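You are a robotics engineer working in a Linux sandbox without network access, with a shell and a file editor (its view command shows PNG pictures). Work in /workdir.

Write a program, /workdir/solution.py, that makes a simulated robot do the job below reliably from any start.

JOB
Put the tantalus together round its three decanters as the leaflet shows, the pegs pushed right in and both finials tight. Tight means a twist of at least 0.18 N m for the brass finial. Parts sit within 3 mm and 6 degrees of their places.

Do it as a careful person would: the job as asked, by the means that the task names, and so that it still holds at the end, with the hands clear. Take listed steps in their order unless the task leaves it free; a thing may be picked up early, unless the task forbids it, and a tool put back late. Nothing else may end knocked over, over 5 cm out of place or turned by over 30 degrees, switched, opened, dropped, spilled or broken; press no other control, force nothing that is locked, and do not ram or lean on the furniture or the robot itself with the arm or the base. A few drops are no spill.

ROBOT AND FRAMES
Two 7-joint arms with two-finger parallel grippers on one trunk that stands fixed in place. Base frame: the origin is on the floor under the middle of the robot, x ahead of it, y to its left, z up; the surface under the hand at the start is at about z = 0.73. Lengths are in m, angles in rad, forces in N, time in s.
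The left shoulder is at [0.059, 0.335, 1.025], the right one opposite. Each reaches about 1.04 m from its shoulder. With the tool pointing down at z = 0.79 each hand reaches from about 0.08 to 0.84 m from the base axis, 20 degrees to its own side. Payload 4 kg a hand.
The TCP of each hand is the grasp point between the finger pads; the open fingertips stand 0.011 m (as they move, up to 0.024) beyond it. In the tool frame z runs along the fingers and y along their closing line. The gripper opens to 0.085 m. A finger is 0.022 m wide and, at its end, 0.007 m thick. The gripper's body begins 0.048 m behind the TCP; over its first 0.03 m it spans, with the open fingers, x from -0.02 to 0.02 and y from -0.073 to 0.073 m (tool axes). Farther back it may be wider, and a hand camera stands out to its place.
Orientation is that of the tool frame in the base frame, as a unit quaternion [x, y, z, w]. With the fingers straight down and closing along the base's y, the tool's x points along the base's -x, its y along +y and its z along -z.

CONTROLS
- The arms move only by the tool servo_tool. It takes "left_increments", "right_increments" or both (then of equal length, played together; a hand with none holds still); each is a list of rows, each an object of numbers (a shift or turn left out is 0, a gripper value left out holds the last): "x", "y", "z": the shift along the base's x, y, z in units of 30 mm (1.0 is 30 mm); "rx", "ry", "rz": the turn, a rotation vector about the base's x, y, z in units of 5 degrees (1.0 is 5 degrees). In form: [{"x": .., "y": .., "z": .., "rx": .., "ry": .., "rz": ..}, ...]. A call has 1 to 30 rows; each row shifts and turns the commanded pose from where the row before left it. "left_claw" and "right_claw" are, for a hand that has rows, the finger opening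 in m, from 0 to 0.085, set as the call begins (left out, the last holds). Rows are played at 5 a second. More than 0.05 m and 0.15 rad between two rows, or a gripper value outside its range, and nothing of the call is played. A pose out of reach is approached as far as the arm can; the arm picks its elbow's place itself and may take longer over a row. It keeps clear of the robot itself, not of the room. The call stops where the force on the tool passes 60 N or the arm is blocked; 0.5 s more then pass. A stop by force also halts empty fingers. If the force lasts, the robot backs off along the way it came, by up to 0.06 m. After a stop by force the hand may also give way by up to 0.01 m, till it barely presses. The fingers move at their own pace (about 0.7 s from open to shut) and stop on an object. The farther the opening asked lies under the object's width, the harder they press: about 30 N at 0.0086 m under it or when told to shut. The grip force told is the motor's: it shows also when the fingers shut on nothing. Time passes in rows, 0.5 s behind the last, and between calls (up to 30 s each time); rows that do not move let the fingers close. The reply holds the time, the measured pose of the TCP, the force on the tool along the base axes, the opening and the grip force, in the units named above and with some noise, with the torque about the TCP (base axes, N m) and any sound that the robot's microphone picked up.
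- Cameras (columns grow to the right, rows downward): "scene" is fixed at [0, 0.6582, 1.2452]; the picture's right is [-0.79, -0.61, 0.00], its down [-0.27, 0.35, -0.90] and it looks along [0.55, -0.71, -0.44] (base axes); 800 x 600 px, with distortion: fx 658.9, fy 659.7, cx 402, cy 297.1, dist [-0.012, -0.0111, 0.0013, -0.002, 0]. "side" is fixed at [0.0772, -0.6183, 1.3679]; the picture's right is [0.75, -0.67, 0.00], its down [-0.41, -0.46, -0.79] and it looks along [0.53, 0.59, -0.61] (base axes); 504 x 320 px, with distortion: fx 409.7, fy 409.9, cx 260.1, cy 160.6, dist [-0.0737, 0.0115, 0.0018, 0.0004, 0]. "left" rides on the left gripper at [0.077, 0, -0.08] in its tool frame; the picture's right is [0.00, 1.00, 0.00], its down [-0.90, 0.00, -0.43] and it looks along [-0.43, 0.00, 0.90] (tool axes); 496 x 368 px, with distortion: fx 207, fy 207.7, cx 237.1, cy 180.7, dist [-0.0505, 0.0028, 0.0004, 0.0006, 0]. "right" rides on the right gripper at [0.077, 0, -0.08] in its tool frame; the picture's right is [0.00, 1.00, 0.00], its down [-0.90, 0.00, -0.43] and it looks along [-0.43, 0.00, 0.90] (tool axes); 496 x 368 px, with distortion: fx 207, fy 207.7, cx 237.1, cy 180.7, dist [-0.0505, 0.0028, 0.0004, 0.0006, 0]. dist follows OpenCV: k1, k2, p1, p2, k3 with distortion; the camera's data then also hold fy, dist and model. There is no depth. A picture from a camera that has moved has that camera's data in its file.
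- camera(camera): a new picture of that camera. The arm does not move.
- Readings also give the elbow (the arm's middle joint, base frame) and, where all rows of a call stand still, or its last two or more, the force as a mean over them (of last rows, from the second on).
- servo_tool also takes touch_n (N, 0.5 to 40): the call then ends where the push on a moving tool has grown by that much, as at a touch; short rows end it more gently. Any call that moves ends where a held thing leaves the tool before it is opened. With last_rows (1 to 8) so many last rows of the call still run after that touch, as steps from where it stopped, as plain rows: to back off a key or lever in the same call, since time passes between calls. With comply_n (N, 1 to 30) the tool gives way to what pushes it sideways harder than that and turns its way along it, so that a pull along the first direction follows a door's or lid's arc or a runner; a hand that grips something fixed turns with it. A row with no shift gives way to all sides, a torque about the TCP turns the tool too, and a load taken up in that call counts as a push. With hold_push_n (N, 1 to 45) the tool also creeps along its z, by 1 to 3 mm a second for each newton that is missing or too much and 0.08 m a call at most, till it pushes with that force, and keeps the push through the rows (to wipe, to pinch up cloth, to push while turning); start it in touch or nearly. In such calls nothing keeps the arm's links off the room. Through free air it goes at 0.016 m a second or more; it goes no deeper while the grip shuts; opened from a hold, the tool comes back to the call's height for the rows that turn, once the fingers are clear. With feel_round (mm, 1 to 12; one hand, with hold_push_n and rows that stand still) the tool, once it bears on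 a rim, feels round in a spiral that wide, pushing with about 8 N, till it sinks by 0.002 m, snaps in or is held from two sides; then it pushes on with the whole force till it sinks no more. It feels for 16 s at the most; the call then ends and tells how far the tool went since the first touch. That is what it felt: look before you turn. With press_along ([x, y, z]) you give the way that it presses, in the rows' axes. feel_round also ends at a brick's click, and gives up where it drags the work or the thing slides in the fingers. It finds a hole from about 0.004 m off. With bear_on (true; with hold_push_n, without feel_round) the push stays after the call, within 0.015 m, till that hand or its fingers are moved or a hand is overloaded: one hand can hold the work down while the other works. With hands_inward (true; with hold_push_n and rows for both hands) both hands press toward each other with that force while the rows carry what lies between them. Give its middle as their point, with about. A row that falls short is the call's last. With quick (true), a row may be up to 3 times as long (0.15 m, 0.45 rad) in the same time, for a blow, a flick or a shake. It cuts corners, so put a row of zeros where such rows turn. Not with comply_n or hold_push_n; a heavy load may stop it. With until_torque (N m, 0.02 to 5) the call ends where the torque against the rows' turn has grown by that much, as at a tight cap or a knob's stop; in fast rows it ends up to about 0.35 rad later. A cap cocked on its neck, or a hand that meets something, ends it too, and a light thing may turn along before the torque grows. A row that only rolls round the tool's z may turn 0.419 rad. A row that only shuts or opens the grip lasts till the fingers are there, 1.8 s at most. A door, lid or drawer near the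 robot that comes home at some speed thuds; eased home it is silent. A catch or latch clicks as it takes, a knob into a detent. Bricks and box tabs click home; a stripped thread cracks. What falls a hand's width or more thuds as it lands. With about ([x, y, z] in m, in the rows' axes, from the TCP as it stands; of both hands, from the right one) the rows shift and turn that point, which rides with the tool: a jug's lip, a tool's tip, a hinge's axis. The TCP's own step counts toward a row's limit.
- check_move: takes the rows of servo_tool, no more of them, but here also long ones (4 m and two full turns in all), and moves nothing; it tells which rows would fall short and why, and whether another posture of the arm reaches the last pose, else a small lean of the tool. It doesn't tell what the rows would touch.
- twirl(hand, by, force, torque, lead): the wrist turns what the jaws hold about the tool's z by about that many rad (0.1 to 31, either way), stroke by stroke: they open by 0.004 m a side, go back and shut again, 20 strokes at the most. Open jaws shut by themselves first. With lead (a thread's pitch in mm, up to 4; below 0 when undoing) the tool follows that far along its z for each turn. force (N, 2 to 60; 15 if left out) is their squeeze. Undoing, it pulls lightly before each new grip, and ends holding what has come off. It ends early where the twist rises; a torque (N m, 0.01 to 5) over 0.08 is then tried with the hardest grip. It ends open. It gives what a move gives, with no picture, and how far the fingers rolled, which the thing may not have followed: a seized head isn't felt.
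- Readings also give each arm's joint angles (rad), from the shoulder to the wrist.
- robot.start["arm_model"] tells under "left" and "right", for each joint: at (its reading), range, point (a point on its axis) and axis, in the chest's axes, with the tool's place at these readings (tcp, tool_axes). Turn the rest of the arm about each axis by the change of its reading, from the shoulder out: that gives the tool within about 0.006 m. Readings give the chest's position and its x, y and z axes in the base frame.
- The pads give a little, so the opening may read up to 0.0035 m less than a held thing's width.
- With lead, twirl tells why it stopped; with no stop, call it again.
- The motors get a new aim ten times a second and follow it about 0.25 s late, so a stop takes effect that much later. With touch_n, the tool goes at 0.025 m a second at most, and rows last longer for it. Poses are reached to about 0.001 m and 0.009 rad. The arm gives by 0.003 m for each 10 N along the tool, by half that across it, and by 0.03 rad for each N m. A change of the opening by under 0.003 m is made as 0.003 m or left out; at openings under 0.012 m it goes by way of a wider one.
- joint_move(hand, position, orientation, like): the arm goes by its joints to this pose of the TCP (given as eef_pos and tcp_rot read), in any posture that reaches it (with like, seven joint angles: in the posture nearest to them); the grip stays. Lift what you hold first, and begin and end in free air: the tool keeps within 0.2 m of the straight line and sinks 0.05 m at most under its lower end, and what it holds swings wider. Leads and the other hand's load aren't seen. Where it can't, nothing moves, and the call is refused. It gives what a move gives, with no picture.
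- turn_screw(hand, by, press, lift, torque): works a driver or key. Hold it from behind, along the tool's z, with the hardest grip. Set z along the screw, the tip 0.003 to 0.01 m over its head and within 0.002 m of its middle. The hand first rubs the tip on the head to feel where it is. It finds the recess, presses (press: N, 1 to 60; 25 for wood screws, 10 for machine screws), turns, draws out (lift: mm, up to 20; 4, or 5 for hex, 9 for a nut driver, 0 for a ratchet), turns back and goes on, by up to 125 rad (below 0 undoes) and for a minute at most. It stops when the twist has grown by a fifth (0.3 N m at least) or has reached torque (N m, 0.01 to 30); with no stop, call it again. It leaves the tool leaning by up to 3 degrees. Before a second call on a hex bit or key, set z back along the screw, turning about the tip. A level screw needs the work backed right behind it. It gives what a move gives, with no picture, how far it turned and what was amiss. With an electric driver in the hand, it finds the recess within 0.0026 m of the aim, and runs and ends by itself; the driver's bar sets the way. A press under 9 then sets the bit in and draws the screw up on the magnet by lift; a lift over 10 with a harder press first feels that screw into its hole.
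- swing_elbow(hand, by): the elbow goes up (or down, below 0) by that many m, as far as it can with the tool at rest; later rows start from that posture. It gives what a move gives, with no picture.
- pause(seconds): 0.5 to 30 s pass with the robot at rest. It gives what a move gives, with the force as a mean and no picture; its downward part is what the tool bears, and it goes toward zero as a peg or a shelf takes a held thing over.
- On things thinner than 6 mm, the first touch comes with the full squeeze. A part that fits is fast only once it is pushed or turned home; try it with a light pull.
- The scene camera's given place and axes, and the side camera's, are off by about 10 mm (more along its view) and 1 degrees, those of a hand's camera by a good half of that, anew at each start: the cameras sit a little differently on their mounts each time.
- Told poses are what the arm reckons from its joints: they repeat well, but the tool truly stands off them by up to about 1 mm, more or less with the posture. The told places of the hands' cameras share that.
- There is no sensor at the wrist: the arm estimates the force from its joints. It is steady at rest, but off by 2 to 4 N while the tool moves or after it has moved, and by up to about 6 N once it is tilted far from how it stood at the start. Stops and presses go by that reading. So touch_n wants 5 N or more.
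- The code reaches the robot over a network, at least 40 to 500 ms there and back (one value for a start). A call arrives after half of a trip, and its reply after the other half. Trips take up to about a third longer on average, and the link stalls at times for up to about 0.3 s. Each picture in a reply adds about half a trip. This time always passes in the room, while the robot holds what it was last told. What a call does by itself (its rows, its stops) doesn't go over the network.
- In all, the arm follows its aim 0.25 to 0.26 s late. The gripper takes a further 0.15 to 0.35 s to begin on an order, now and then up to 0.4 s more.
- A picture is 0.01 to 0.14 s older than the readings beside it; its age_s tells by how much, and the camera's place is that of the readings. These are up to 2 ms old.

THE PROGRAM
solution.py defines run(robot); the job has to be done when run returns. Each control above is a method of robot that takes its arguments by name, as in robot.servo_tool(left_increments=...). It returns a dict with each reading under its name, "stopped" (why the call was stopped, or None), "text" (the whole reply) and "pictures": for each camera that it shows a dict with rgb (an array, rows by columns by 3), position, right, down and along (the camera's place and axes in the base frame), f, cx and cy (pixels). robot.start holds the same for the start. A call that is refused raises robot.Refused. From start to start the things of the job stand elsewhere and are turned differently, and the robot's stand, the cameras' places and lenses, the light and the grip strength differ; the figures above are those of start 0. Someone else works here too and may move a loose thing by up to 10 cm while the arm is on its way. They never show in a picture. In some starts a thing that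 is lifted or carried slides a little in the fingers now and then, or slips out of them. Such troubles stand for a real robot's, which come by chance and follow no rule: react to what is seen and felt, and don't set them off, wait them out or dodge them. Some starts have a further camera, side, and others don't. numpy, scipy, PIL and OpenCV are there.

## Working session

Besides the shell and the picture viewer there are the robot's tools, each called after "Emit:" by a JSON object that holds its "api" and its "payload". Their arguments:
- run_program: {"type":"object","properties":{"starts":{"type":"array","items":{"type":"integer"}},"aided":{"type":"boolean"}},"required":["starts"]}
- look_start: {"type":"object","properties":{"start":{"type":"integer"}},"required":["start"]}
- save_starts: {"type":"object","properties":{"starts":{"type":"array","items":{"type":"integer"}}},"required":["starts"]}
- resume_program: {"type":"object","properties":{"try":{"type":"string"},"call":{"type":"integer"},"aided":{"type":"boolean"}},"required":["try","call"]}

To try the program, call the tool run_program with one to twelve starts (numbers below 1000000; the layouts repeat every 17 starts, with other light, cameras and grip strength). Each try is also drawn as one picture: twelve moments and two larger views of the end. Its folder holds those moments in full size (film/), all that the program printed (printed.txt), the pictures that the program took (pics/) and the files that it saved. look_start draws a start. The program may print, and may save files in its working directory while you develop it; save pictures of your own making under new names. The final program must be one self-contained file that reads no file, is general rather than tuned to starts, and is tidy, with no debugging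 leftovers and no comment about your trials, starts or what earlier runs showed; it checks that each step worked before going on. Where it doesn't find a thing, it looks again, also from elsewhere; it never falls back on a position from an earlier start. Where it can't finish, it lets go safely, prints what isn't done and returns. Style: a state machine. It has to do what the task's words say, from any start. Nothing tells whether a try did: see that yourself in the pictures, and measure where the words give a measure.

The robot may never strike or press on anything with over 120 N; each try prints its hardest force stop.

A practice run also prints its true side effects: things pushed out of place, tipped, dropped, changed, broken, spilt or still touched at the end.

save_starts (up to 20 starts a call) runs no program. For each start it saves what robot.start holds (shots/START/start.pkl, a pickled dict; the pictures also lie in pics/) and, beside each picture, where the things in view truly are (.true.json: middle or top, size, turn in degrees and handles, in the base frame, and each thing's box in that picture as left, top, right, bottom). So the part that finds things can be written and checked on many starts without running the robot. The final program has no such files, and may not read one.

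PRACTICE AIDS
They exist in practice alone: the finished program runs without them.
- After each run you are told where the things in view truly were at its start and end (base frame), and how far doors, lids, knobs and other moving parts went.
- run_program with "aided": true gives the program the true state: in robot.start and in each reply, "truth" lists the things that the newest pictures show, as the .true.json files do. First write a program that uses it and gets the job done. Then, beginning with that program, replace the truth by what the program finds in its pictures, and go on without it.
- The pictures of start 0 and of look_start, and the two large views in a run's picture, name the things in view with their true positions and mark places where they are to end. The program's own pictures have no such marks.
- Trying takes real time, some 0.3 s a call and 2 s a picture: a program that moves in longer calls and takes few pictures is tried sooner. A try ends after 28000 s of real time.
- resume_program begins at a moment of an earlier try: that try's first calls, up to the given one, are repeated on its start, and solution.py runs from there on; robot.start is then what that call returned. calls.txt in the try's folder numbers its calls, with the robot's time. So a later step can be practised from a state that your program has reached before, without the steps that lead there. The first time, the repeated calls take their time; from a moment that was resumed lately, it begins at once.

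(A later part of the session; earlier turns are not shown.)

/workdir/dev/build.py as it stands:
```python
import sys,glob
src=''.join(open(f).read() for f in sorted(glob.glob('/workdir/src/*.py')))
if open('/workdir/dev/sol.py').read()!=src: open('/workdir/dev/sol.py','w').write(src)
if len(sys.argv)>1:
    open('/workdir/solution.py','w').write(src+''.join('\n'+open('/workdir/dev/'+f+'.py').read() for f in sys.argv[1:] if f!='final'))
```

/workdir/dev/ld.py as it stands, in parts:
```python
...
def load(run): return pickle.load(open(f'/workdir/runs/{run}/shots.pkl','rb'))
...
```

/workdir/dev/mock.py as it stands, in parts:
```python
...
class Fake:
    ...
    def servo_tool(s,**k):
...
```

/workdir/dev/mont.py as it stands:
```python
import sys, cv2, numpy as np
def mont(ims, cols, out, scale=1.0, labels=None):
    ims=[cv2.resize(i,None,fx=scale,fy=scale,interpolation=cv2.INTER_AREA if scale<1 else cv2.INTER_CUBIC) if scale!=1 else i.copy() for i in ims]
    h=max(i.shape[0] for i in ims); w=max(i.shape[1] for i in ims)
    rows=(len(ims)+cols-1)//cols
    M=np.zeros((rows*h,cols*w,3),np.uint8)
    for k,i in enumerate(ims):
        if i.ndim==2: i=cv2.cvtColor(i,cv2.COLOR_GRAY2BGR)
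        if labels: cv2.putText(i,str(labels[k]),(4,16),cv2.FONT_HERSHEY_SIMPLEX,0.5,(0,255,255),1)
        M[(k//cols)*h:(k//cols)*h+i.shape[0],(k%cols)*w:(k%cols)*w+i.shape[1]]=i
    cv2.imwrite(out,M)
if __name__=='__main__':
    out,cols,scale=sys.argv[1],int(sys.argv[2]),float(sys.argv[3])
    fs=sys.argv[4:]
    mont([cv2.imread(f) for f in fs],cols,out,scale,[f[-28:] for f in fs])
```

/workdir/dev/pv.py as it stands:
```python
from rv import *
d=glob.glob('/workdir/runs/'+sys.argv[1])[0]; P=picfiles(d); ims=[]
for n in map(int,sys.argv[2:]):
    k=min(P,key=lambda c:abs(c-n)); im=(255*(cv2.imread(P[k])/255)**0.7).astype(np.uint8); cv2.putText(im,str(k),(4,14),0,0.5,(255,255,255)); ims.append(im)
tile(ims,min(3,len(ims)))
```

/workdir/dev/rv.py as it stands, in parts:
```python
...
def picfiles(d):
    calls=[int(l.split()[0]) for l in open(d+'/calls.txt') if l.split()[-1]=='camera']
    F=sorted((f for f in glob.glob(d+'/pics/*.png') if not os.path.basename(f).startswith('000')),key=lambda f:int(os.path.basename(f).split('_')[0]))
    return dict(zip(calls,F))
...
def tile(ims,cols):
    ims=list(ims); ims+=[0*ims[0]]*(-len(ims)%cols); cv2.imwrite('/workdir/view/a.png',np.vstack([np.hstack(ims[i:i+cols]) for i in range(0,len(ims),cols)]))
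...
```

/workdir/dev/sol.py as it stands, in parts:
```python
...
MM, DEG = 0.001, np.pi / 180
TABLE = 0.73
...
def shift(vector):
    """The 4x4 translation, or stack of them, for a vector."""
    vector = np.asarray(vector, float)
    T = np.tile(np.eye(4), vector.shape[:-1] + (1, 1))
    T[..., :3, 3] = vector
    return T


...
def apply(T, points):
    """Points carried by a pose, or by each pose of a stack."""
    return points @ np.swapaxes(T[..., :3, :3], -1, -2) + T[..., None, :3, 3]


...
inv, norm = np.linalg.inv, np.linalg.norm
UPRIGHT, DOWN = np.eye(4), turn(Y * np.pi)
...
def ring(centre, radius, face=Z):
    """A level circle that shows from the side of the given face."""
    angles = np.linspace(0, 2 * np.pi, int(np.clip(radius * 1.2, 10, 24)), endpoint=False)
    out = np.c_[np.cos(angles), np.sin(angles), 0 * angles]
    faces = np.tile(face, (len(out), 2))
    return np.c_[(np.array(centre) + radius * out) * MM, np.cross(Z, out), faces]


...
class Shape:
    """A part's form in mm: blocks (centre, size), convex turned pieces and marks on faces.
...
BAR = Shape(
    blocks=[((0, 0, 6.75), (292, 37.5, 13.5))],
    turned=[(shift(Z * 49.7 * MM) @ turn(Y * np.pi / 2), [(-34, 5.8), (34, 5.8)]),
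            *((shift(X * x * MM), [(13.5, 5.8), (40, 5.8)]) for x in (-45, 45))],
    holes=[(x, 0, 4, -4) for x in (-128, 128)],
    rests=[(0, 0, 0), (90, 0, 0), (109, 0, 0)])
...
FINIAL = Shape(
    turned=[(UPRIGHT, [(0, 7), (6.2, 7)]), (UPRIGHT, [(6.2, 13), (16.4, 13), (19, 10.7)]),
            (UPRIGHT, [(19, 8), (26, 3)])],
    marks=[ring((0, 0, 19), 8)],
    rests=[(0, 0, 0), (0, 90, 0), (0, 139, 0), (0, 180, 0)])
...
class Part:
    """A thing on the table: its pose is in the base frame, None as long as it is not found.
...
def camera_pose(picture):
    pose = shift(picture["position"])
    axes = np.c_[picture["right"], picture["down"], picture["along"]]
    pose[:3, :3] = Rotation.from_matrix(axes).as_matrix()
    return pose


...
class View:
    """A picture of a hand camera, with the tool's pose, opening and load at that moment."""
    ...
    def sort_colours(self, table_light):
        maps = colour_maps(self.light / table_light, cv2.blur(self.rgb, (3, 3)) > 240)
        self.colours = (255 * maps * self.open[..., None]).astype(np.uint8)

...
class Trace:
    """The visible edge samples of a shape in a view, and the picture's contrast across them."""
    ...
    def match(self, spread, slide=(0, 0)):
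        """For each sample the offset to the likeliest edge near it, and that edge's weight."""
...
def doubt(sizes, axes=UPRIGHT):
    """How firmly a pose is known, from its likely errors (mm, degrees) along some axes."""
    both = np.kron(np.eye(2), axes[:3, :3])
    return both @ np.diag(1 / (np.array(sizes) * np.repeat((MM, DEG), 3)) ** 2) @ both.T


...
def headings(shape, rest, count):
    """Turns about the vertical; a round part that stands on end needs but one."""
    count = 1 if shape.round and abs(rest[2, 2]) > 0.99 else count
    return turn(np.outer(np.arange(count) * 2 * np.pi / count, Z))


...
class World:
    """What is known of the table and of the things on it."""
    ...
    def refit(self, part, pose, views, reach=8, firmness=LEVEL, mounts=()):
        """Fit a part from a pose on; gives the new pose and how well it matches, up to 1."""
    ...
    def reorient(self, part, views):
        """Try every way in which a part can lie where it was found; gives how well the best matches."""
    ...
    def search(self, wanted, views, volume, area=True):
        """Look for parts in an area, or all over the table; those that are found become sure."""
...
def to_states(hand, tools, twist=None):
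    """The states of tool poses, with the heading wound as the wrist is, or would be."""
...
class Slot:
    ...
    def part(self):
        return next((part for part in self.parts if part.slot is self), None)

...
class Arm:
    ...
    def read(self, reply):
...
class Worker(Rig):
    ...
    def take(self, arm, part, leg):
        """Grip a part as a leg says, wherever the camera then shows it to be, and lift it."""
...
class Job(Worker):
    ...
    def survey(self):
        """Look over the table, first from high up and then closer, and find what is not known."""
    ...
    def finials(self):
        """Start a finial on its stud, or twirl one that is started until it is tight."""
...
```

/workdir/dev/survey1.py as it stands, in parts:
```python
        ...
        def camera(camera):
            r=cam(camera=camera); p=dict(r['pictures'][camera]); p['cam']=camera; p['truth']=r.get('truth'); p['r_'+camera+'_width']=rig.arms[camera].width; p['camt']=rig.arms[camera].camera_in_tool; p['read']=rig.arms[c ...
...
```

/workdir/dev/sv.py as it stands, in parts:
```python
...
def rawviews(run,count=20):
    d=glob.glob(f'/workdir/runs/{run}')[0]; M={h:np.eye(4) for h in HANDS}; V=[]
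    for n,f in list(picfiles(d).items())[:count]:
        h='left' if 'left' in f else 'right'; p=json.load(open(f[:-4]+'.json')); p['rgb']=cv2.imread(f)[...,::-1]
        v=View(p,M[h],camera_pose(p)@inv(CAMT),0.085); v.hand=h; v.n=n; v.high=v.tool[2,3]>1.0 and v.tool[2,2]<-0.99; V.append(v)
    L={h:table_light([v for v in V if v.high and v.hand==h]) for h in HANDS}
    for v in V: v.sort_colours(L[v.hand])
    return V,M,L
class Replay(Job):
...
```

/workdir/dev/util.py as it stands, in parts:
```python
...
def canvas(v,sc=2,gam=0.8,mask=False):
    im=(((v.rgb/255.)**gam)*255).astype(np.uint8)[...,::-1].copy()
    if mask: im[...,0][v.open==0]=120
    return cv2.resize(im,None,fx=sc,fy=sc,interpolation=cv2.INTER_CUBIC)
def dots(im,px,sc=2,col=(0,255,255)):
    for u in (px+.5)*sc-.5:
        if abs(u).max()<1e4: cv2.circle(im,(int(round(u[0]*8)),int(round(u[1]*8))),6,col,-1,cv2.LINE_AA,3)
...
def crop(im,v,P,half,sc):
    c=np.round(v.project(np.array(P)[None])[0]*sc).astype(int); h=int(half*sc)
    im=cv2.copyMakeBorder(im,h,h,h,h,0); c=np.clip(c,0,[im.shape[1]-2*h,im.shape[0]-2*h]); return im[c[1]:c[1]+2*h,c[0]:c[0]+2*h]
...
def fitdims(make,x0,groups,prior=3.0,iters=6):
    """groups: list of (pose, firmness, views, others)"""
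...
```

```bash
cd /workdir/dev && cat > ua.py <<'EOF'
"""views of unaided runs, with mounts from a replayed survey"""
from sv import *
@functools.cache
def calib(run):
    f=f'/tmp/calib_{run}.pkl'
    if not os.path.exists(f):
        j=Replay(run); j.slots=[]
        try: j.survey()
        except Setback as e: print(run,e)
        pickle.dump((j.M,j.lights),open(f,'wb'))
    return pickle.load(open(f,'rb'))
def uview(run,n,width=0.044):
    M,L=calib(run); f=picfiles('/workdir/runs/'+run)[n]; h='left' if 'left' in f else 'right'
    p=json.load(open(f[:-4]+'.json')); p['rgb']=cv2.imread(f)[...,::-1]
    p0=json.load(open(f'/workdir/runs/{run}/pics/000_{h}.json')) if os.path.exists(f'/workdir/runs/{run}/pics/000_{h}.json') else None
    v=View(p,M[h],camera_pose(p)@M[h]@inv(CAMT@M0),width); v.sort_colours(L[h]); v.n=n; return v
def ontable(v,px,z=0.013):
    pose=v.pose; d=pose[:3,:3]@np.r_[(np.array(px)-v.centre)/v.focal,1]; return pose[:3,3]+d*(TABLE+z-pose[2,3])/d[2]
def pic(v,part,pose,half=30,sc=5,text=''):
    im=canvas(v,sc,0.6); t=Trace(v,part.shape,pose,[],3)
    if len(t.local):
        o,wt=t.match(1.0); ok=(wt>0.2)&(abs(o)<0.9); dots(im,t.pixels[ok],sc,(0,255,0)); dots(im,t.pixels[~ok],sc,(255,0,255))
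    im=crop(im,v,apply(pose,part.shape.middle)[0],half,sc).copy(); cv2.putText(im,text,(4,14),0,0.5,(255,255,255)); return im
EOF
cat > t101.py <<'EOF'
from ua import *
w=World(); p=w.finials[0]; ims=[]
for run,ns,px in (('031_start115',(971,977),(240,188)),('030_start103',(1056,1062),(240,182))):
    V=[uview(run,n) for n in ns]; c=ontable(V[0],px); c[2]=TABLE
    for vs in ([V[0]],[V[1]],V):
        row=[]
        for dx in np.arange(-5,5.1,1.25):
            pose,q=w.refit(p,shift(c+dx*MM*V[0].tool[:3,0]*(1,1,0)),vs,3)
            row.append((round((pose[:3,3]-c)@V[0].tool[:3,0]/MM,1),round(q,2)))
        print(run,[v.n for v in vs],' '.join(f'{a}:{b}' for a,b in row))
    for v in V:
        for dx in (-2.5,1.5):
            pose,q=w.refit(p,shift(c+dx*MM*V[0].tool[:3,0]*(1,1,0)),V,3); ims.append(pic(v,p,pose,text=f'{v.n} {q:.2f}'))
        b=crop(cv2.resize(np.dstack([v.colours[...,1]]*3),None,fx=5,fy=5),v,c+0.013*Z,30,5); ims.append(b)
tile(ims,6)
EOF
python3 t101.py
```

```text
031_start115 [971] -2.9:0.74 -2.9:0.71 -2.9:0.71 -1.8:0.68 -1.7:0.66 -1.5:0.68 1.1:0.45 3.0:0.47 3.3:0.42
031_start115 [977] -1.9:0.79 -1.8:0.71 -1.8:0.76 -1.7:0.76 -1.7:0.71 -1.7:0.71 0.7:0.29 2.1:0.32 5.1:0.32
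031_start115 [971, 977] -2.4:0.75 -2.4:0.75 -2.4:0.75 -2.1:0.66 -1.7:0.68 -1.7:0.67 -1.2:0.63 2.0:0.28 4.1:0.36
030_start103 [1056] -1.0:0.87 -0.9:0.89 -0.9:0.89 -0.9:0.89 -0.9:0.89 -0.9:0.89 -0.9:0.92 3.0:0.39 2.8:0.47
030_start103 [1062] -1.6:0.53 -1.3:0.66 -1.3:0.63 -1.3:0.66 -0.3:0.63 -0.3:0.61 -0.1:0.63 2.1:0.37 4.0:0.37
030_start103 [1056, 1062] -1.0:0.7 -0.9:0.71 -0.9:0.74 -0.9:0.74 -0.9:0.76 -0.6:0.7 -0.4:0.66 2.5:0.38 3.3:0.36
```

View /workdir/view/a.png

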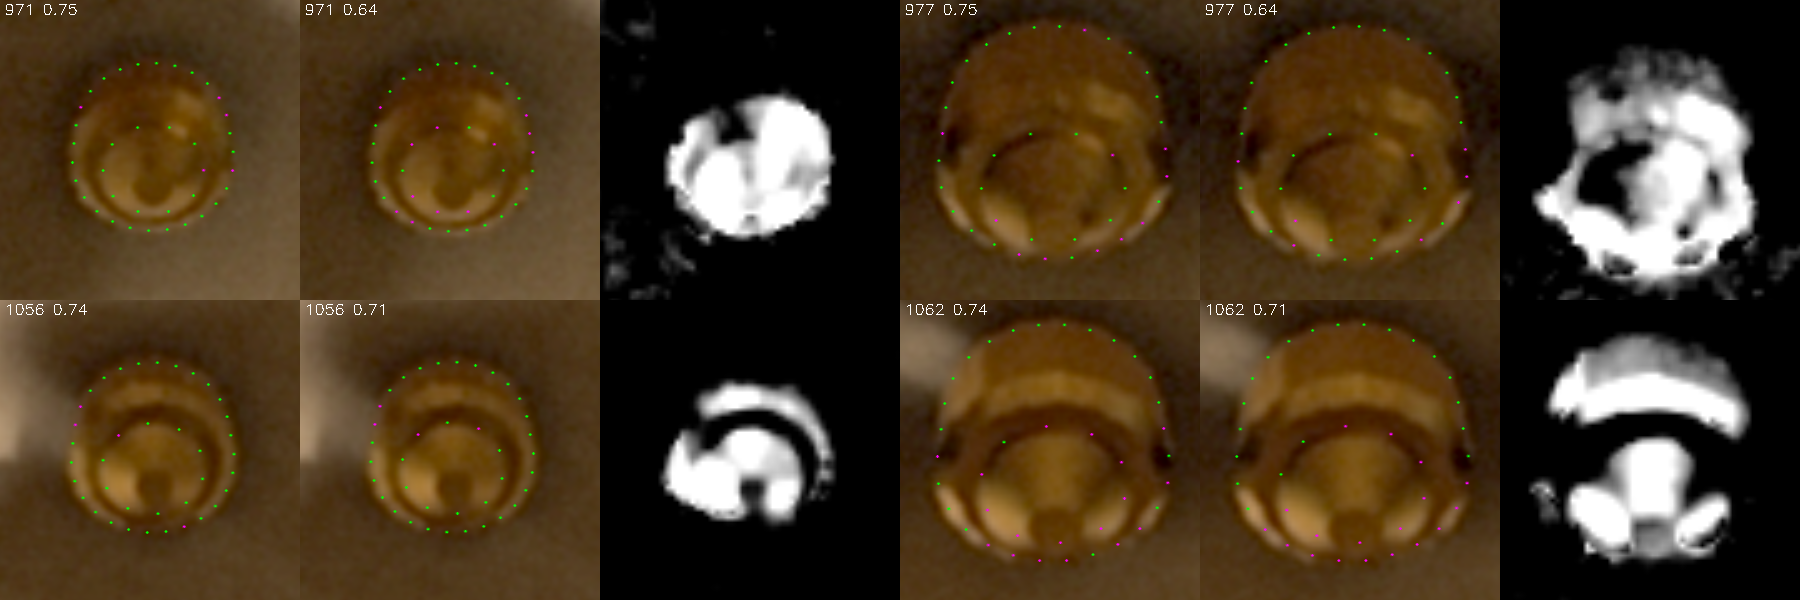

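```bash
cd /workdir/dev && sed -i 's/camera_pose(p)@M\[h\]@inv(CAMT@M0)/camera_pose(p)@inv(CAMT)/' ua.py && cat > t102.py <<'EOF'
from ua import *
r=pickle.load(open('/tmp/fin.pkl','rb'))[0]; m=r['views'][0]; print((inv(m[3])@m[2]-CAMT)/MM)
w=World(); p=w.finials[0]; ims=[]
for run,ns,px in (('031_start115',(966,971,977,987,989,998),(240,188)),('030_start103',(1050,1056,1062,1067,1072,1080,1291),(240,182))):
    V=[uview(run,n,0.044 if k<3 else 0.025) for k,n in enumerate(ns)]; c=ontable(V[1],px); c[2]=TABLE
    for v in V[:3]:
        pose,q=max((w.refit(p,shift(c+dx*MM*V[1].tool[:3,0]*(1,1,0)),[v],3) for dx in (-4,-2,0,2)),key=lambda f:f[1])
        print(v.n,'base',pose[:3,3]/MM,'tool',(inv(v.tool)@pose)[:3,3]/MM,round(q,2),'tcp',v.tool[:3,3]/MM); ims.append(pic(v,p,pose,text=f'{v.n} {q:.2f}'))
    for v in V[3:]:
        F=[w.refit(p,v.tool@shift((dx*MM,0,0.027))@DOWN,[v],3,doubt((2,2,.2,.2,.2,.2))) for dx in (-4,-2,0,2,4)]
        pose,q=max(F,key=lambda f:f[1]); print(v.n,(inv(v.tool)@pose)[:3,3]/MM,round(q,2),'tcp',v.tool[:3,3]/MM)
        if len(ims)%6: ims.append(pic(v,p,pose,text=f'{v.n} {q:.2f}'))
tile(ims,6)
EOF
python3 t102.py
```

```text
[[ 0.92 -0.22  0.45  1.66]
 [-0.    1.16 -0.29  0.3 ]
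 [ 0.76  0.45  0.22  0.26]
 [ 0.    0.    0.    0.  ]]
966 base [ 474.55 -165.99  730.  ] tool [-10.7   -0.46  80.96] 0.87 tcp [ 474.22 -116.64  795.07]
971 base [ 474.71 -164.35  730.  ] tool [-3.15  0.04 82.4 ] 0.71 tcp [ 474.87 -167.3   812.41]
977 base [ 474.69 -165.37  730.  ] tool [-1.04 -0.52 27.48] 0.74 tcp [ 474.02 -166.33  757.48]
987 [ 0.16 -0.08 26.97] 0.77 tcp [ 592.03  140.26 1005.39]
989 [ 0.18 -0.06 26.97] 0.65 tcp [ 591.73  139.27 1008.  ]
998 [ 0.18 -0.18 26.96] 0.85 tcp [592.36 139.95 974.88]
1050 base [610.81 150.22 730.  ] tool [-3.67  0.36 81.6 ] 0.79 tcp [592.97 150.61 809.71]
1056 base [611.96 150.39 730.  ] tool [-3.62  0.26 82.04] 0.89 tcp [609.06 148.5  812.05]
1062 base [612.22 150.67 730.  ] tool [-2.28  0.03 27.52] 0.66 tcp [610.31 149.54 757.53]
1067 [-1.74  0.38 27.  ] 0.78 tcp [ 623.9    47.08 1005.55]
1072 [-1.77  0.4  27.  ] 0.7 tcp [ 621.82   46.04 1005.78]
1080 [-3.42  0.29 26.96] 0.69 tcp [622.72  46.48 987.16]
1291 [-3.56  0.27 26.97] 0.69 tcp [624.35  48.5  973.58]
```

```bash
cd /workdir/dev && sed -n '1062,1120p' ../runs/030_start103/calls.txt | awk '{printf "%s:%s%.1f ", $1, substr($4,1,2), $2-t; t=$2}'; echo; python3 - <<'EOF'
import re
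s=open('/workdir/dev/ua.py').read()
s=s.replace("@functools.cache","_m=pickle.load(open('/tmp/fin.pkl','rb'))[0]['views'][0]; CAMT=inv(_m[3])@_m[2]\n@functools.cache",1); open('/workdir/dev/ua.py','w').write(s)
from ua import *
w=World(); p=w.finials[0]; run='030_start103'
for n in [k for k in picfiles('/workdir/runs/'+run) if 1066<k<1310 or 1388<k<1400]:
    v=uview(run,n,0.025)
    if v.tool[2,3]<1.0 or n<1090:
        F=[w.refit(p,v.tool@shift((dx*MM,0,0.027))@DOWN,[v],3,doubt((2,2,.2,.2,.2,.2))) for dx in (-4,-2,0,2,4)]
        pose,q=max(F,key=lambda f:f[1]); print(v.n,(inv(v.tool)@pose)[:2,3]/MM,round(q,2),'tcp',v.tool[:3,3]/MM,'lean',v.tool[:2,2]/DEG)
EOF
```

```text
1062:ca1718.7 1063:se2.5 1064:se1.6 1065:ch0.2 1066:se4.1 1067:ca0.2 1068:se1.5 1069:se1.2 1070:se1.3 1071:se1.3 1072:ca0.2 1073:se1.4 1074:se2.1 1075:se1.5 1076:se1.2 1077:se1.3 1078:se1.4 1079:se1.4 1080:ca0.1 1081:se1.9 1082:ca0.1 1083:se1.6 1084:se1.3 1085:se1.3 1086:se1.4 1087:ca0.2 1088:se1.5 1089:se1.3 1090:se1.2 1091:se1.3 1092:ca0.1 1093:se1.6 1094:se1.2 1095:se1.3 1096:se1.2 1097:se2.2 1098:se1.3 1099:se1.3 1100:se1.2 1101:se1.4 1102:se1.2 1103:ca0.2 1104:se1.7 1105:ca0.1 1106:se1.5 1107:se1.3 1108:se1.3 1109:se1.2 1110:ca0.2 1111:se2.2 1112:se1.6 1113:se1.4 1114:se1.5 1115:se1.3 1116:se1.4 1117:ca0.1 1118:se1.7 1119:ca0.2 1120:se1.4 
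1067 [0.19 0.67] 0.78 tcp [ 624.03   48.81 1005.86] lean [-0.14  0.28]
1072 [0.15 0.67] 0.74 tcp [ 621.94   47.77 1006.07] lean [-0.11 -0.15]
1080 [-1.47  0.71] 0.69 tcp [622.84  48.21 987.46] lean [ 0.89 -0.13]
1082 [-1.23  0.83] 0.58 tcp [ 622.99   47.78 1004.04] lean [ 0.87 -0.15]
1087 [-1.3   0.84] 0.65 tcp [ 623.11   47.24 1004.85] lean [0.2  0.01]
1103 [-1.56  0.73] 0.69 tcp [623.72  47.22 987.67] lean [-0.78 -0.37]
1117 [-1.53  0.47] 0.7 tcp [621.47  48.95 987.44] lean [-0.89 -0.56]
1135 [-1.68  0.49] 0.7 tcp [622.63  45.41 987.34] lean [ 0.62 -1.13]
1158 [-1.72  0.46] 0.67 tcp [621.66  46.45 987.62] lean [ 0.62 -1.59]
1178 [-1.7   0.51] 0.7 tcp [621.93  43.32 987.14] lean [ 0.78 -1.4 ]
1196 [-1.76  0.47] 0.67 tcp [623.65  45.67 987.43] lean [ 0.9  -1.92]
1212 [-1.49  0.67] 0.65 tcp [624.23  47.41 987.45] lean [ 0.81 -2.07]
1227 [-1.7   0.46] 0.7 tcp [625.9   47.37 987.83] lean [ 0.7  -2.41]
1245 [-1.78  0.63] 0.63 tcp [626.28  50.71 988.08] lean [ 0.5  -2.24]
1259 [-1.9   0.98] 0.59 tcp [623.68  47.8  987.72] lean [ 0.58 -1.97]
1276 [-1.52  0.53] 0.69 tcp [625.05  46.77 986.71] lean [ 0.69 -2.2 ]
1291 [-1.72  0.56] 0.67 tcp [624.43  50.24 973.82] lean [ 0.12 -1.81]
1308 [-1.76  0.48] 0.63 tcp [625.77  46.28 973.18] lean [-0.11 -1.57]
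1399 [1.88 0.28] 0.77 tcp [625.13  47.66 972.73] lean [ 0.12 -0.16]
```

```bash
cd /workdir && cat > solution.py <<'EOF'
def run(robot):
    def show(tag, r, look=True):
        print(tag, r.get("stopped") and r["stopped"][:40], r["left_eef_pos"], r["left_force"], r.get("left_mean force"), r["left_joint angles"])
        if look:
            r = robot.camera(camera="left")
            print("   ", [(t["name"][-4:], t["centre"], t["tilt"]) for t in r["truth"] if any(w in t["name"] for w in ("finial", "post", "bar")) and t["centre"][1] > -0.1])
    show("start", robot.start)
    still = [{"x": 0.0}]
    show("down", robot.servo_tool(left_increments=[{"z": -0.11}] * 4 + still * 2, touch_n=7), False)
    show("still", robot.servo_tool(left_increments=still * 3))
    show("up", robot.servo_tool(left_increments=[{"z": 0.1}] + still * 2))
EOF
```

```text
(no output)
```

Emit:
{"api": "resume_program", "payload": {"try": "030_start103", "call": 1076, "aided": true}}

```text
start 103: the program ran to its end; ended at 1744 s after 6 calls; force stops 0; side effects: tan finial is still touched; picture: runs/034_start103/film.png
truly, at the start (base frame, m): tantalus plinth middle [0.691, -0.058, 0.747], turned -99.0 degrees; green decanter middle [0.796, 0.203, 0.797], turned 63.0 degrees; green stopper middle [0.463, -0.196, 0.756], turned -20.0 degrees; red decanter middle [0.578, 0.232, 0.797], turned 134.0 degrees; red stopper middle [0.566, 0.009, 0.756], turned -45.0 degrees; blue decanter middle [0.697, 0.248, 0.797], turned 11.0 degrees; blue stopper middle [0.484, 0.259, 0.756], turned -13.0 degrees; locking bar middle [0.81, -0.019, 0.759], turned 90.0 degrees; end post middle [0.678, -0.249, 0.753], turned 90.0 degrees; brass peg middle [0.535, -0.032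, 0.746], turned 90.0 degrees; end post middle [0.617, -0.358, 0.753], turned 113.0 degrees; brass peg middle [0.535, -0.088, 0.746], turned 90.0 degrees; brass finial middle [0.579, -0.148, 0.743], turned -124.0 degrees; brass finial middle [0.483, -0.31, 0.743], turned -9.0 degrees
truly, at the end (base frame, m): tantalus plinth middle [0.638, -0.079, 0.747], turned -84.0 degrees; green decanter middle [0.63, -0.008, 0.817], turned 99.0 degrees; green stopper middle [0.63, -0.009, 0.893], turned -15.0 degrees; red decanter middle [0.638, -0.079, 0.817], turned 97.0 degrees; red stopper middle [0.638, -0.079, 0.893], turned -36.0 degrees; blue decanter middle [0.646, -0.151, 0.817], turned 21.0 degrees; blue stopper middle [0.646, -0.151, 0.893], turned -8.0 degrees; locking bar middle [0.638, -0.083, 0.965], turned 97.0 degrees; end post middle [0.624, 0.048, 0.842], turned 97.0 degrees; brass peg middle [0.604, 0.046, 0.749], turned 97.0 degrees; end post middle [0.652, -0.207, 0.843], turned 96.0 degrees; brass peg middle [0.633, -0.208, 0.749], turned 96.0 degrees; brass finial middle [0.655, -0.48, 0.743], turned -123.0 degrees; brass finial middle [0.623, 0.047, 0.977], turned 170.0 degrees; tantalus leaflet middle [0.976, -0.046, 0.863], turned -95.0 degrees
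start None [0.6225, 0.0475, 0.9878] [-1.2, -1.4, 17.6] [-1.31, -1.33, 17.51] [0.398, 0.855, -0.192, 0.745, 0.143, 1.548, 0.929]
    [(' bar', [0.638, -0.082, 0.965], 5), ('post', [0.624, 0.049, 0.842], 0), ('nial', [0.623, 0.047, 0.975], 5)]
down stopped in row 3 (left hand): the force  [0.6226, 0.0469, 0.9869] [-1.1, -0.6, 0.7] None [0.4, 0.848, -0.192, 0.759, 0.147, 1.534, 0.925]
still None [0.6226, 0.047, 0.9869] [-0.9, -0.6, 0.6] [-0.95, -0.56, 0.45] [0.4, 0.848, -0.192, 0.759, 0.147, 1.534, 0.925]
    [(' bar', [0.638, -0.083, 0.965], 5), ('post', [0.624, 0.048, 0.842], 0), ('nial', [0.623, 0.047, 0.975], 5)]
up None [0.6225, 0.0475, 0.9892] [-0.6, -0.7, -0.2] [-0.58, -0.7, -0.25] [0.4, 0.846, -0.192, 0.754, 0.147, 1.541, 0.925]
    [(' bar', [0.638, -0.083, 0.965], 5), ('post', [0.624, 0.048, 0.842], 0), ('nial', [0.623, 0.047, 0.977], 5)]
```

```bash
cd /workdir && cp backup/solution_030_final.py solution.py
cd dev && python3 pv.py 030_start103 1003 1008 1019 1022 1072 1080
```

```text
(no output)
```

View /workdir/view/a.png

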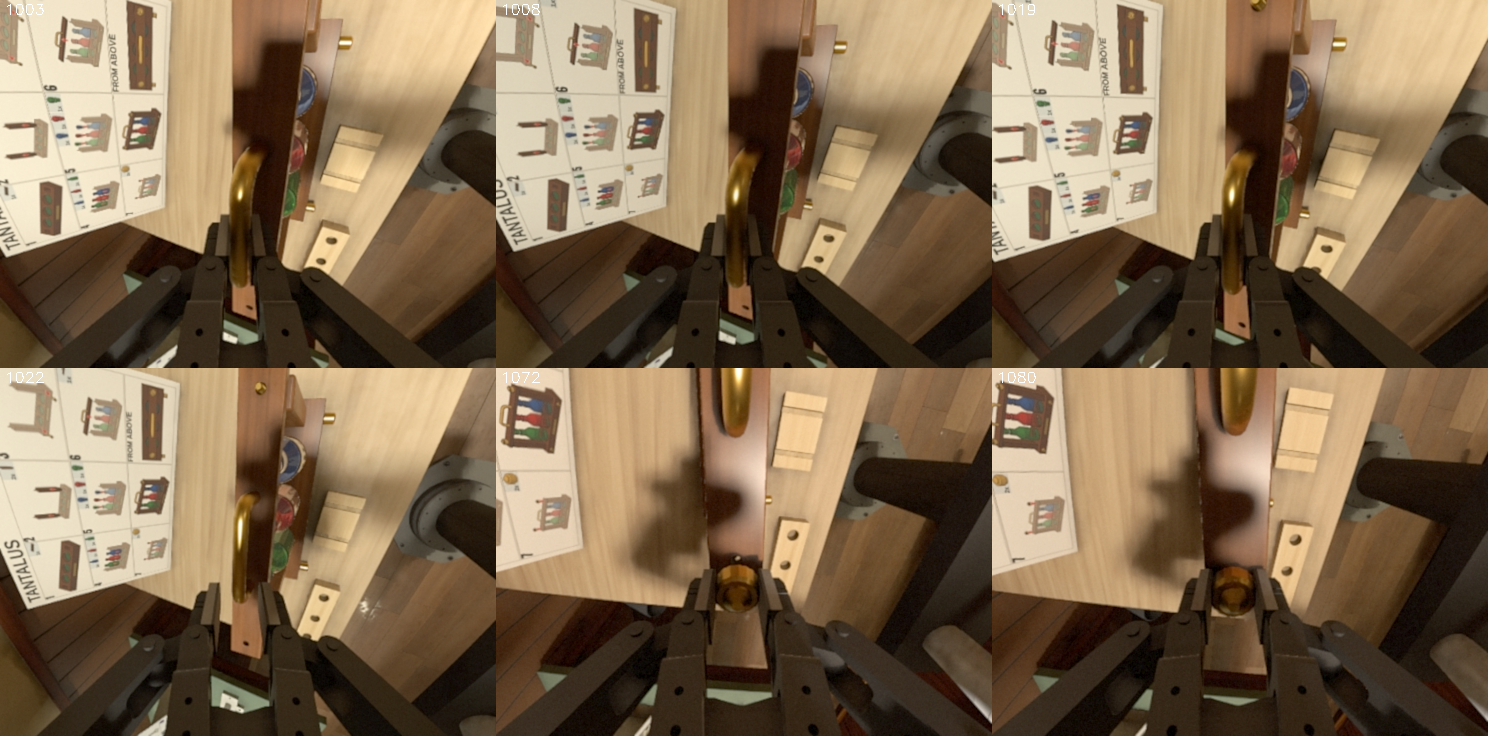

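```bash
cd /workdir && python3 - <<'EOF'
import glob,re
for f in sorted(glob.glob('runs/02[6-9]*/log.txt')):
    L=open(f).read().split('\n'); on=False; take=''; ins=False; res=[]; held=''; host=[]
    for i,l in enumerate(L):
        if re.search(r' (BAR|FINIALS|RECOVER) cpu',l): on='BAR' in l; ins=False
        if not on: continue
        if 'take bar' in l: take=re.sub(r'\s+',' ',l.split('->')[1]).replace('.','')
        if ' insert' in l: ins=True
        if 'fit bar held' in l: held=l.split('err')[-1]
        if 'host post' in l: host=(host+[l.split('err')[-1].split('tilt')[0]+('U' if 'UNSEEN' in l else '')])[-2:]
        if ins and ' lower ' in l:
            j=next((k for k in range(i,i+6) if '->' in L[k]),None)
            if j: res.append(round(float(re.findall(r'-?\d+\.?\d*',L[j].split('->')[1])[2])))
            if len(res)==1: first=re.sub(r'\s+',' ',held.split('tilt')[0]+'|'+''.join(host))
    if res and (len(res)>1 or res[0]>3): print(f[5:16],take,res,first)
    elif res: print(f[14:16],take.split()[-3:-1],res,end='; ')
EOF
```

```text
35 ['-15', '-0'] [0]; 41 ['0', '-0'] [0]; 44 ['0', '0'] [1]; 45 ['0', '0'] [0]; 46 ['-15', '-0'] [0]; 47 ['0', '-20'] [0]; 42 ['0', '0'] [0]; 43 ['0', '20'] [-1]; 48 ['0', '-20'] [0]; 49 ['0', '0'] [0]; 50 ['-0', '20'] [-1]; 51 ['0', '0'] [0]; 52 ['-15', '-0'] [0]; 53 ['0', '20'] [0]; 54 ['-0', '20'] [3]; 55 ['0', '20'] [0]; 56 ['-0', '-0'] [0]; 57 ['-15', '-0'] [1]; 58 ['0', '-0'] [0]; 59 ['0', '0'] [-1]; 61 ['0', '0'] [0]; 62 ['0', '-20'] [0]; 60 ['0', '-20'] [0]; 63 ['-15', '-0'] [0]; 64 ['-0', '20'] [0]; 65 ['0', '-20'] [0]; 66 ['-0', '-20'] [0]; 67 ['0', '20'] [0]; 
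```

```bash
cd /workdir/dev && python3 - <<'EOF'
from ua import *
run='030_start103'
for n in [k for k in picfiles('/workdir/runs/'+run) if 850<k<1025]:
    v=uview(run,n,0.012); print(n,(to_states('right',v.tool)/np.repeat((MM,DEG),3)).round(1))
EOF
```

```text
868 [628.2  -4.7 915.2  -0.4  14.7  96.3]
871 [625.1  10.5 964.2   0.4  14.1  96.4]
898 [ 595.  -607.4  842.   -15.1   -0.   120. ]
904 [ 608.  -600.7  789.8  -14.8   -0.5  119.9]
917 [ 582.6   -7.4 1039.8  -14.7    0.2   96.8]
920 [ 602.2 -175.3 1039.2  -14.8    0.1   96.4]
923 [ 636.   -77.  1020.4  -14.7    0.1   96.9]
928 [ 635.7  -77.7 1019.7  -15.7    0.3   96.4]
932 [ 635.7  -78.6 1019.2  -16.    -0.1   96.4]
939 [635.6 -79.3 995.9 -16.1   0.3  96.7]
941 [ 635.9  -78.9 1018.9  -16.1    0.    96.5]
946 [ 635.6  -79.5 1019.5  -16.7   -0.1   96.5]
951 [ 635.4  -80.5 1023.3  -16.7   -1.7   96.8]
956 [ 634.8  -80.5 1023.6  -16.5   -3.7   96.9]
967 [ 635.8  -80.8 1007.4  -17.5   -3.8   97.2]
969 [ 635.4  -80.8 1023.2  -17.5   -3.7   97.2]
974 [ 634.6  -81.  1022.7  -18.6   -2.7   97.4]
985 [ 633.9  -81.9 1007.2  -18.6   -3.    97.2]
987 [ 633.3  -82.  1022.1  -18.6   -2.8   97.3]
992 [ 634.   -81.8 1022.8  -19.3   -2.1   96.9]
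1003 [ 636.1  -81.3 1006.8  -19.1   -2.3   97.2]
1005 [ 635.7  -81.9 1022.5  -19.    -2.    97.3]
1008 [ 634.8  -80.9 1022.3  -19.7   -1.4   96.9]
1019 [634.4 -79.8 994.7 -20.1  -1.1  96.7]
1022 [ 616.4  -82.2 1046.1  -20.    -0.9   96.7]
```

```bash
cd /workdir/dev && cat > t103.py <<'EOF'
from ua import *
import sol
def finial(marks,turned=None):
    return Shape(turned=turned or [(T,p/MM) for T,p in FINIAL.turned],marks=marks,rests=[(0,0,0),(0,90,0),(0,139,0),(0,180,0)])
SETS=[('031_start109',(993,996,999,1002)),('031_start109',(1224,1227,1230,1233)),('031_start109',(1254,1258,1262,1265)),('031_start115',(886,890,894,900))]
def views(run,ns):
    P=picfiles('/workdir/runs/'+run); return [uview(run,min(P,key=lambda c:abs(c-n)),0.085) for n in ns]
def focus(V):
    A=sum(np.eye(3)-np.outer(v.tool[:3,2],v.tool[:3,2]) for v in V); b=sum((np.eye(3)-np.outer(v.tool[:3,2],v.tool[:3,2]))@v.tool[:3,3] for v in V)
    A=A+np.outer(Z,Z)*100; b=b+Z*100*(TABLE+0.013); c=np.linalg.solve(A,b); c[2]=TABLE; return c
if __name__=='__main__':
    print([k for k in picfiles('/workdir/runs/031_start115') if 850<k<905])
    ims=[]
    for run,ns in SETS:
        V=views(run,ns); c=focus(V); w=World(); p=w.finials[0]; p.pose=shift(c)@FINIAL.rests[0]
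        q=w.reorient(p,V); print(run,[v.n for v in V],c,round(q,2),'axis',p.pose[:3,2],np.arctan2(p.pose[1,2],p.pose[0,2])/DEG)
        ims+=[pic(v,p,p.pose,text=f'{v.n} {q:.2f}') for v in V]
    tile(ims,4)
EOF
python3 t103.py
```

```text
[853, 857, 863, 872, 876, 880, 883, 888, 894, 897, 900]
031_start109 [993, 996, 999, 1002] [ 0.37 -0.18  0.73] 0.61 axis [ 0.17 -0.63 -0.75] -74.7035324151169
031_start109 [1224, 1227, 1230, 1233] [0.53 0.04 0.73] 0.03 axis [0. 0. 1.] 0.0
031_start109 [1254, 1258, 1262, 1265] [0.61 0.04 0.73] 0.67 axis [0.99 0.16 0.  ] 9.242603876321308
031_start115 [888, 888, 894, 900] [ 0.53 -0.19  0.73] 0.74 axis [-0.64 -0.16 -0.75] -166.32634991846572
```

View /workdir/view/a.png

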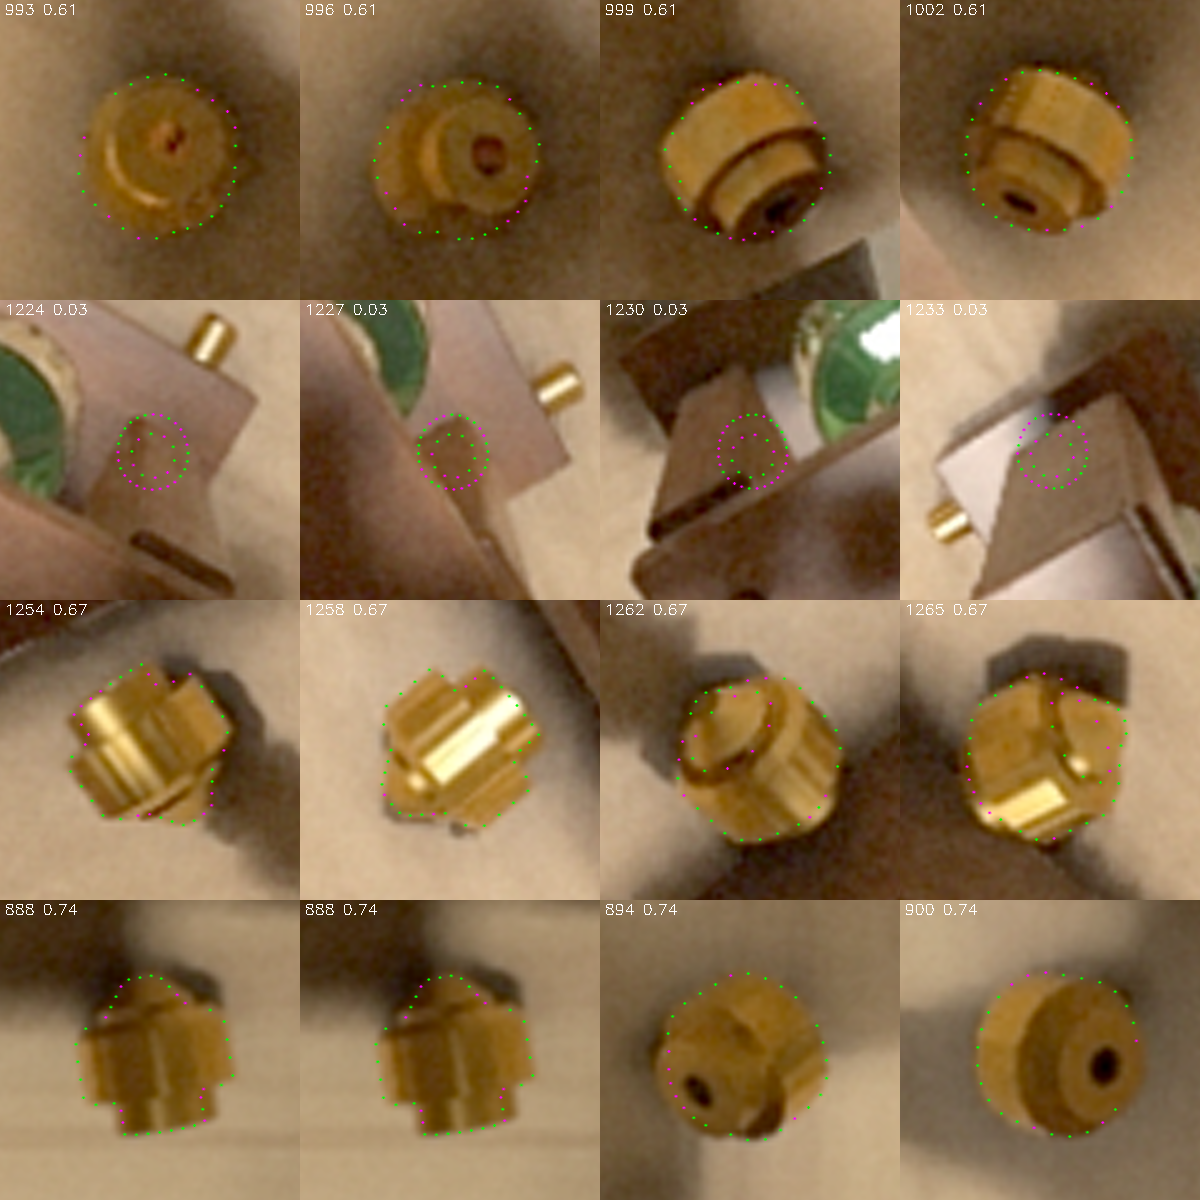

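```bash
cd /workdir/dev && sed -n '60,85p' util.py && cat > t104.py <<'EOF'
from t103 import *
from scipy.optimize import minimize
S=[views(*s) for s in (SETS[0],SETS[2],('031_start115',(888,894,897,900)))]
def make(x):
    rc,hc,R,h1,h2,r2,r3,r4,rh=x
    return finial([ring((0,0,h2),r3),ring((0,0,0),rc,-Z),ring((0,0,0),rh,-Z)],[(UPRIGHT,[(0,rc),(hc,rc)]),(UPRIGHT,[(hc,R),(h1,R),(h2,r2)]),(UPRIGHT,[(h2,r3),(26,r4)])])
x=[8.5,6.2,13,16.4,19,10.7,8,3,2.6]; sh=make(x); G=[]
for V in S:
    c=focus(V); w=World(); p=Part('f',sh,'brass'); F=[]
    for rest in sh.rests:
        for h in headings(sh,rest,16):
            F.append(w.refit(p,w.refit(p,shift(c)@h@rest,V)[0],V,4))
    F.sort(key=lambda f:-f[1]); print([(round(np.arccos(f[0][2,2].clip(-1,1))/DEG),round(np.arctan2(f[0][1,2],f[0][0,2])/DEG),round(float(f[1]),2)) for f in F[:14]])
    G.append((F[0][0],doubt((3,3,1,3,3,3)),V,[]))
print(fitdims(make,x,G,prior=1.0))
EOF
python3 t104.py 2>&1 | cut -c1-330 | head -12
```

```text
                E=carried(poses[gi],E[k]); px=v.project(E[:,:3]); al=unit(v.project(E[:,:3]+1e-4*E[:,3:6])-px); m=al[:,::-1]*(-1,1); m*=np.sign((m*nn).sum(1))[:,None]
                out.append(((px-q)*m).sum(1))
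            return np.concatenate(out)
        W=np.concatenate([t[4] for t in TG]); r=res(part.shape,poses); J=[]
        for k in range(n):
            e=np.zeros(n); e[k]=0.15; J.append(np.clip((res(make(x+e),poses)-res(make(x-e),poses))/0.3,-3,3))
        for gi in range(len(groups)):
            for k in range(6):
                e=np.zeros(6); e[k]=1e-4 if k<3 else 1e-3; P=list(poses); P[gi]=moved(poses[gi],e); J.append((res(part.shape,P)-r)/e[k])
        J=np.array(J).T; w=W/(1+(r/(0.45*sp))**2)/0.3; H=J.T@(J*w[:,None]); g=J.T@(w*r)
        H[:n,:n]+=np.eye(n)/prior**2; g[:n]+=(x-x0)/prior**2
        for gi,G in enumerate(groups):
            s=slice(n+6*gi,n+6*gi+6); H[s,s]+=G[1]; g[s]+=G[1]@between(G[0],poses[gi])
        d=-np.linalg.solve(H,g); x+=d[:n]
        for gi in range(len(groups)): poses[gi]=moved(poses[gi],d[n+6*gi:n+6*gi+6])
    print('x',np.round(x,1),'sd',np.round(np.sqrt(np.diag(inv(H)))[:n],1),'n',len(r),'inl',round(((abs(r)<0.8)&(W>0.2)).mean(),2))
    for G,P in zip(groups,poses): print('   moved',np.round(between(G[0],P)/np.repeat((MM,DEG),3),1))
    return x,poses
def starttruth(n):
    T={}
    for f in glob.glob(f'/workdir/shots/{n}/pics/*.true.json'):
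        for t in json.load(open(f))['things']: T[(t['name'],tuple(t['centre']))]=t
    return list(T.values())
def tp(s,name,near=None):
    L=[truepart(t) for t in (s.get('truth') or starttruth(0)) if t['name']==name]
    if near is not None: L.sort(key=lambda p:norm(p.centre[:2]-near))
[(139, 20, 0.77), (139, 20, 0.76), (90, -34, 0.61), (139, 155, 0.61), (139, 96, 0.6), (139, -61, 0.59), (139, 138, 0.59), (139, 96, 0.59), (139, -91, 0.58), (139, 66, 0.58), (139, -149, 0.58), (139, 71, 0.57), (139, -53, 0.57), (139, -31, 0.56)]
[(90, 8, 0.7), (90, 8, 0.7), (90, 69, 0.6), (139, 170, 0.58), (90, 56, 0.57), (139, 149, 0.56), (139, -151, 0.54), (139, 172, 0.54), (139, -99, 0.54), (90, -91, 0.54), (139, -72, 0.53), (90, 166, 0.53), (90, -31, 0.53), (139, 2, 0.53)]
[(139, -164, 0.73), (139, -164, 0.73), (139, 53, 0.59), (139, 18, 0.59), (139, -124, 0.58), (139, 60, 0.57), (180, 0, 0.55), (90, 43, 0.54), (139, -24, 0.54), (90, 27, 0.54), (139, -117, 0.52), (139, -17, 0.52), (90, -130, 0.51), (139, -55, 0.51)]
x [ 9.   6.4 13.  16.8 20.6  8.9  7.8  2.9  3.3] sd [0.1 0.2 0.1 0.2 0.2 0.3 0.2 0.2 0.1] n 523 inl 0.83
   moved [-0.1  0.2 -0.3 -0.3  0.  -0.9]
   moved [ 0.2 -0.2 -0.1  0.3 -2.4  1.1]
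   moved [ 0.2 -0.2  0.   0.6  0.4 -0.4]
(array([ 8.99,  6.36, 12.96, 16.85, 20.55,  8.94,  7.83,  2.86,  3.31]), [array([[-0.72, -0.32,  0.62,  0.36],
       [-0.25,  0.95,  0.21, -0.18],
       [-0.65, -0.  , -0.76,  0.75],
       [ 0.  ,  0.  ,  0.  ,  1.  ]]), array([[ 0.04, -0.16,  0.99,  0.6 ],
       [ 0.01,  0.99,  0.16,  0.04],
```

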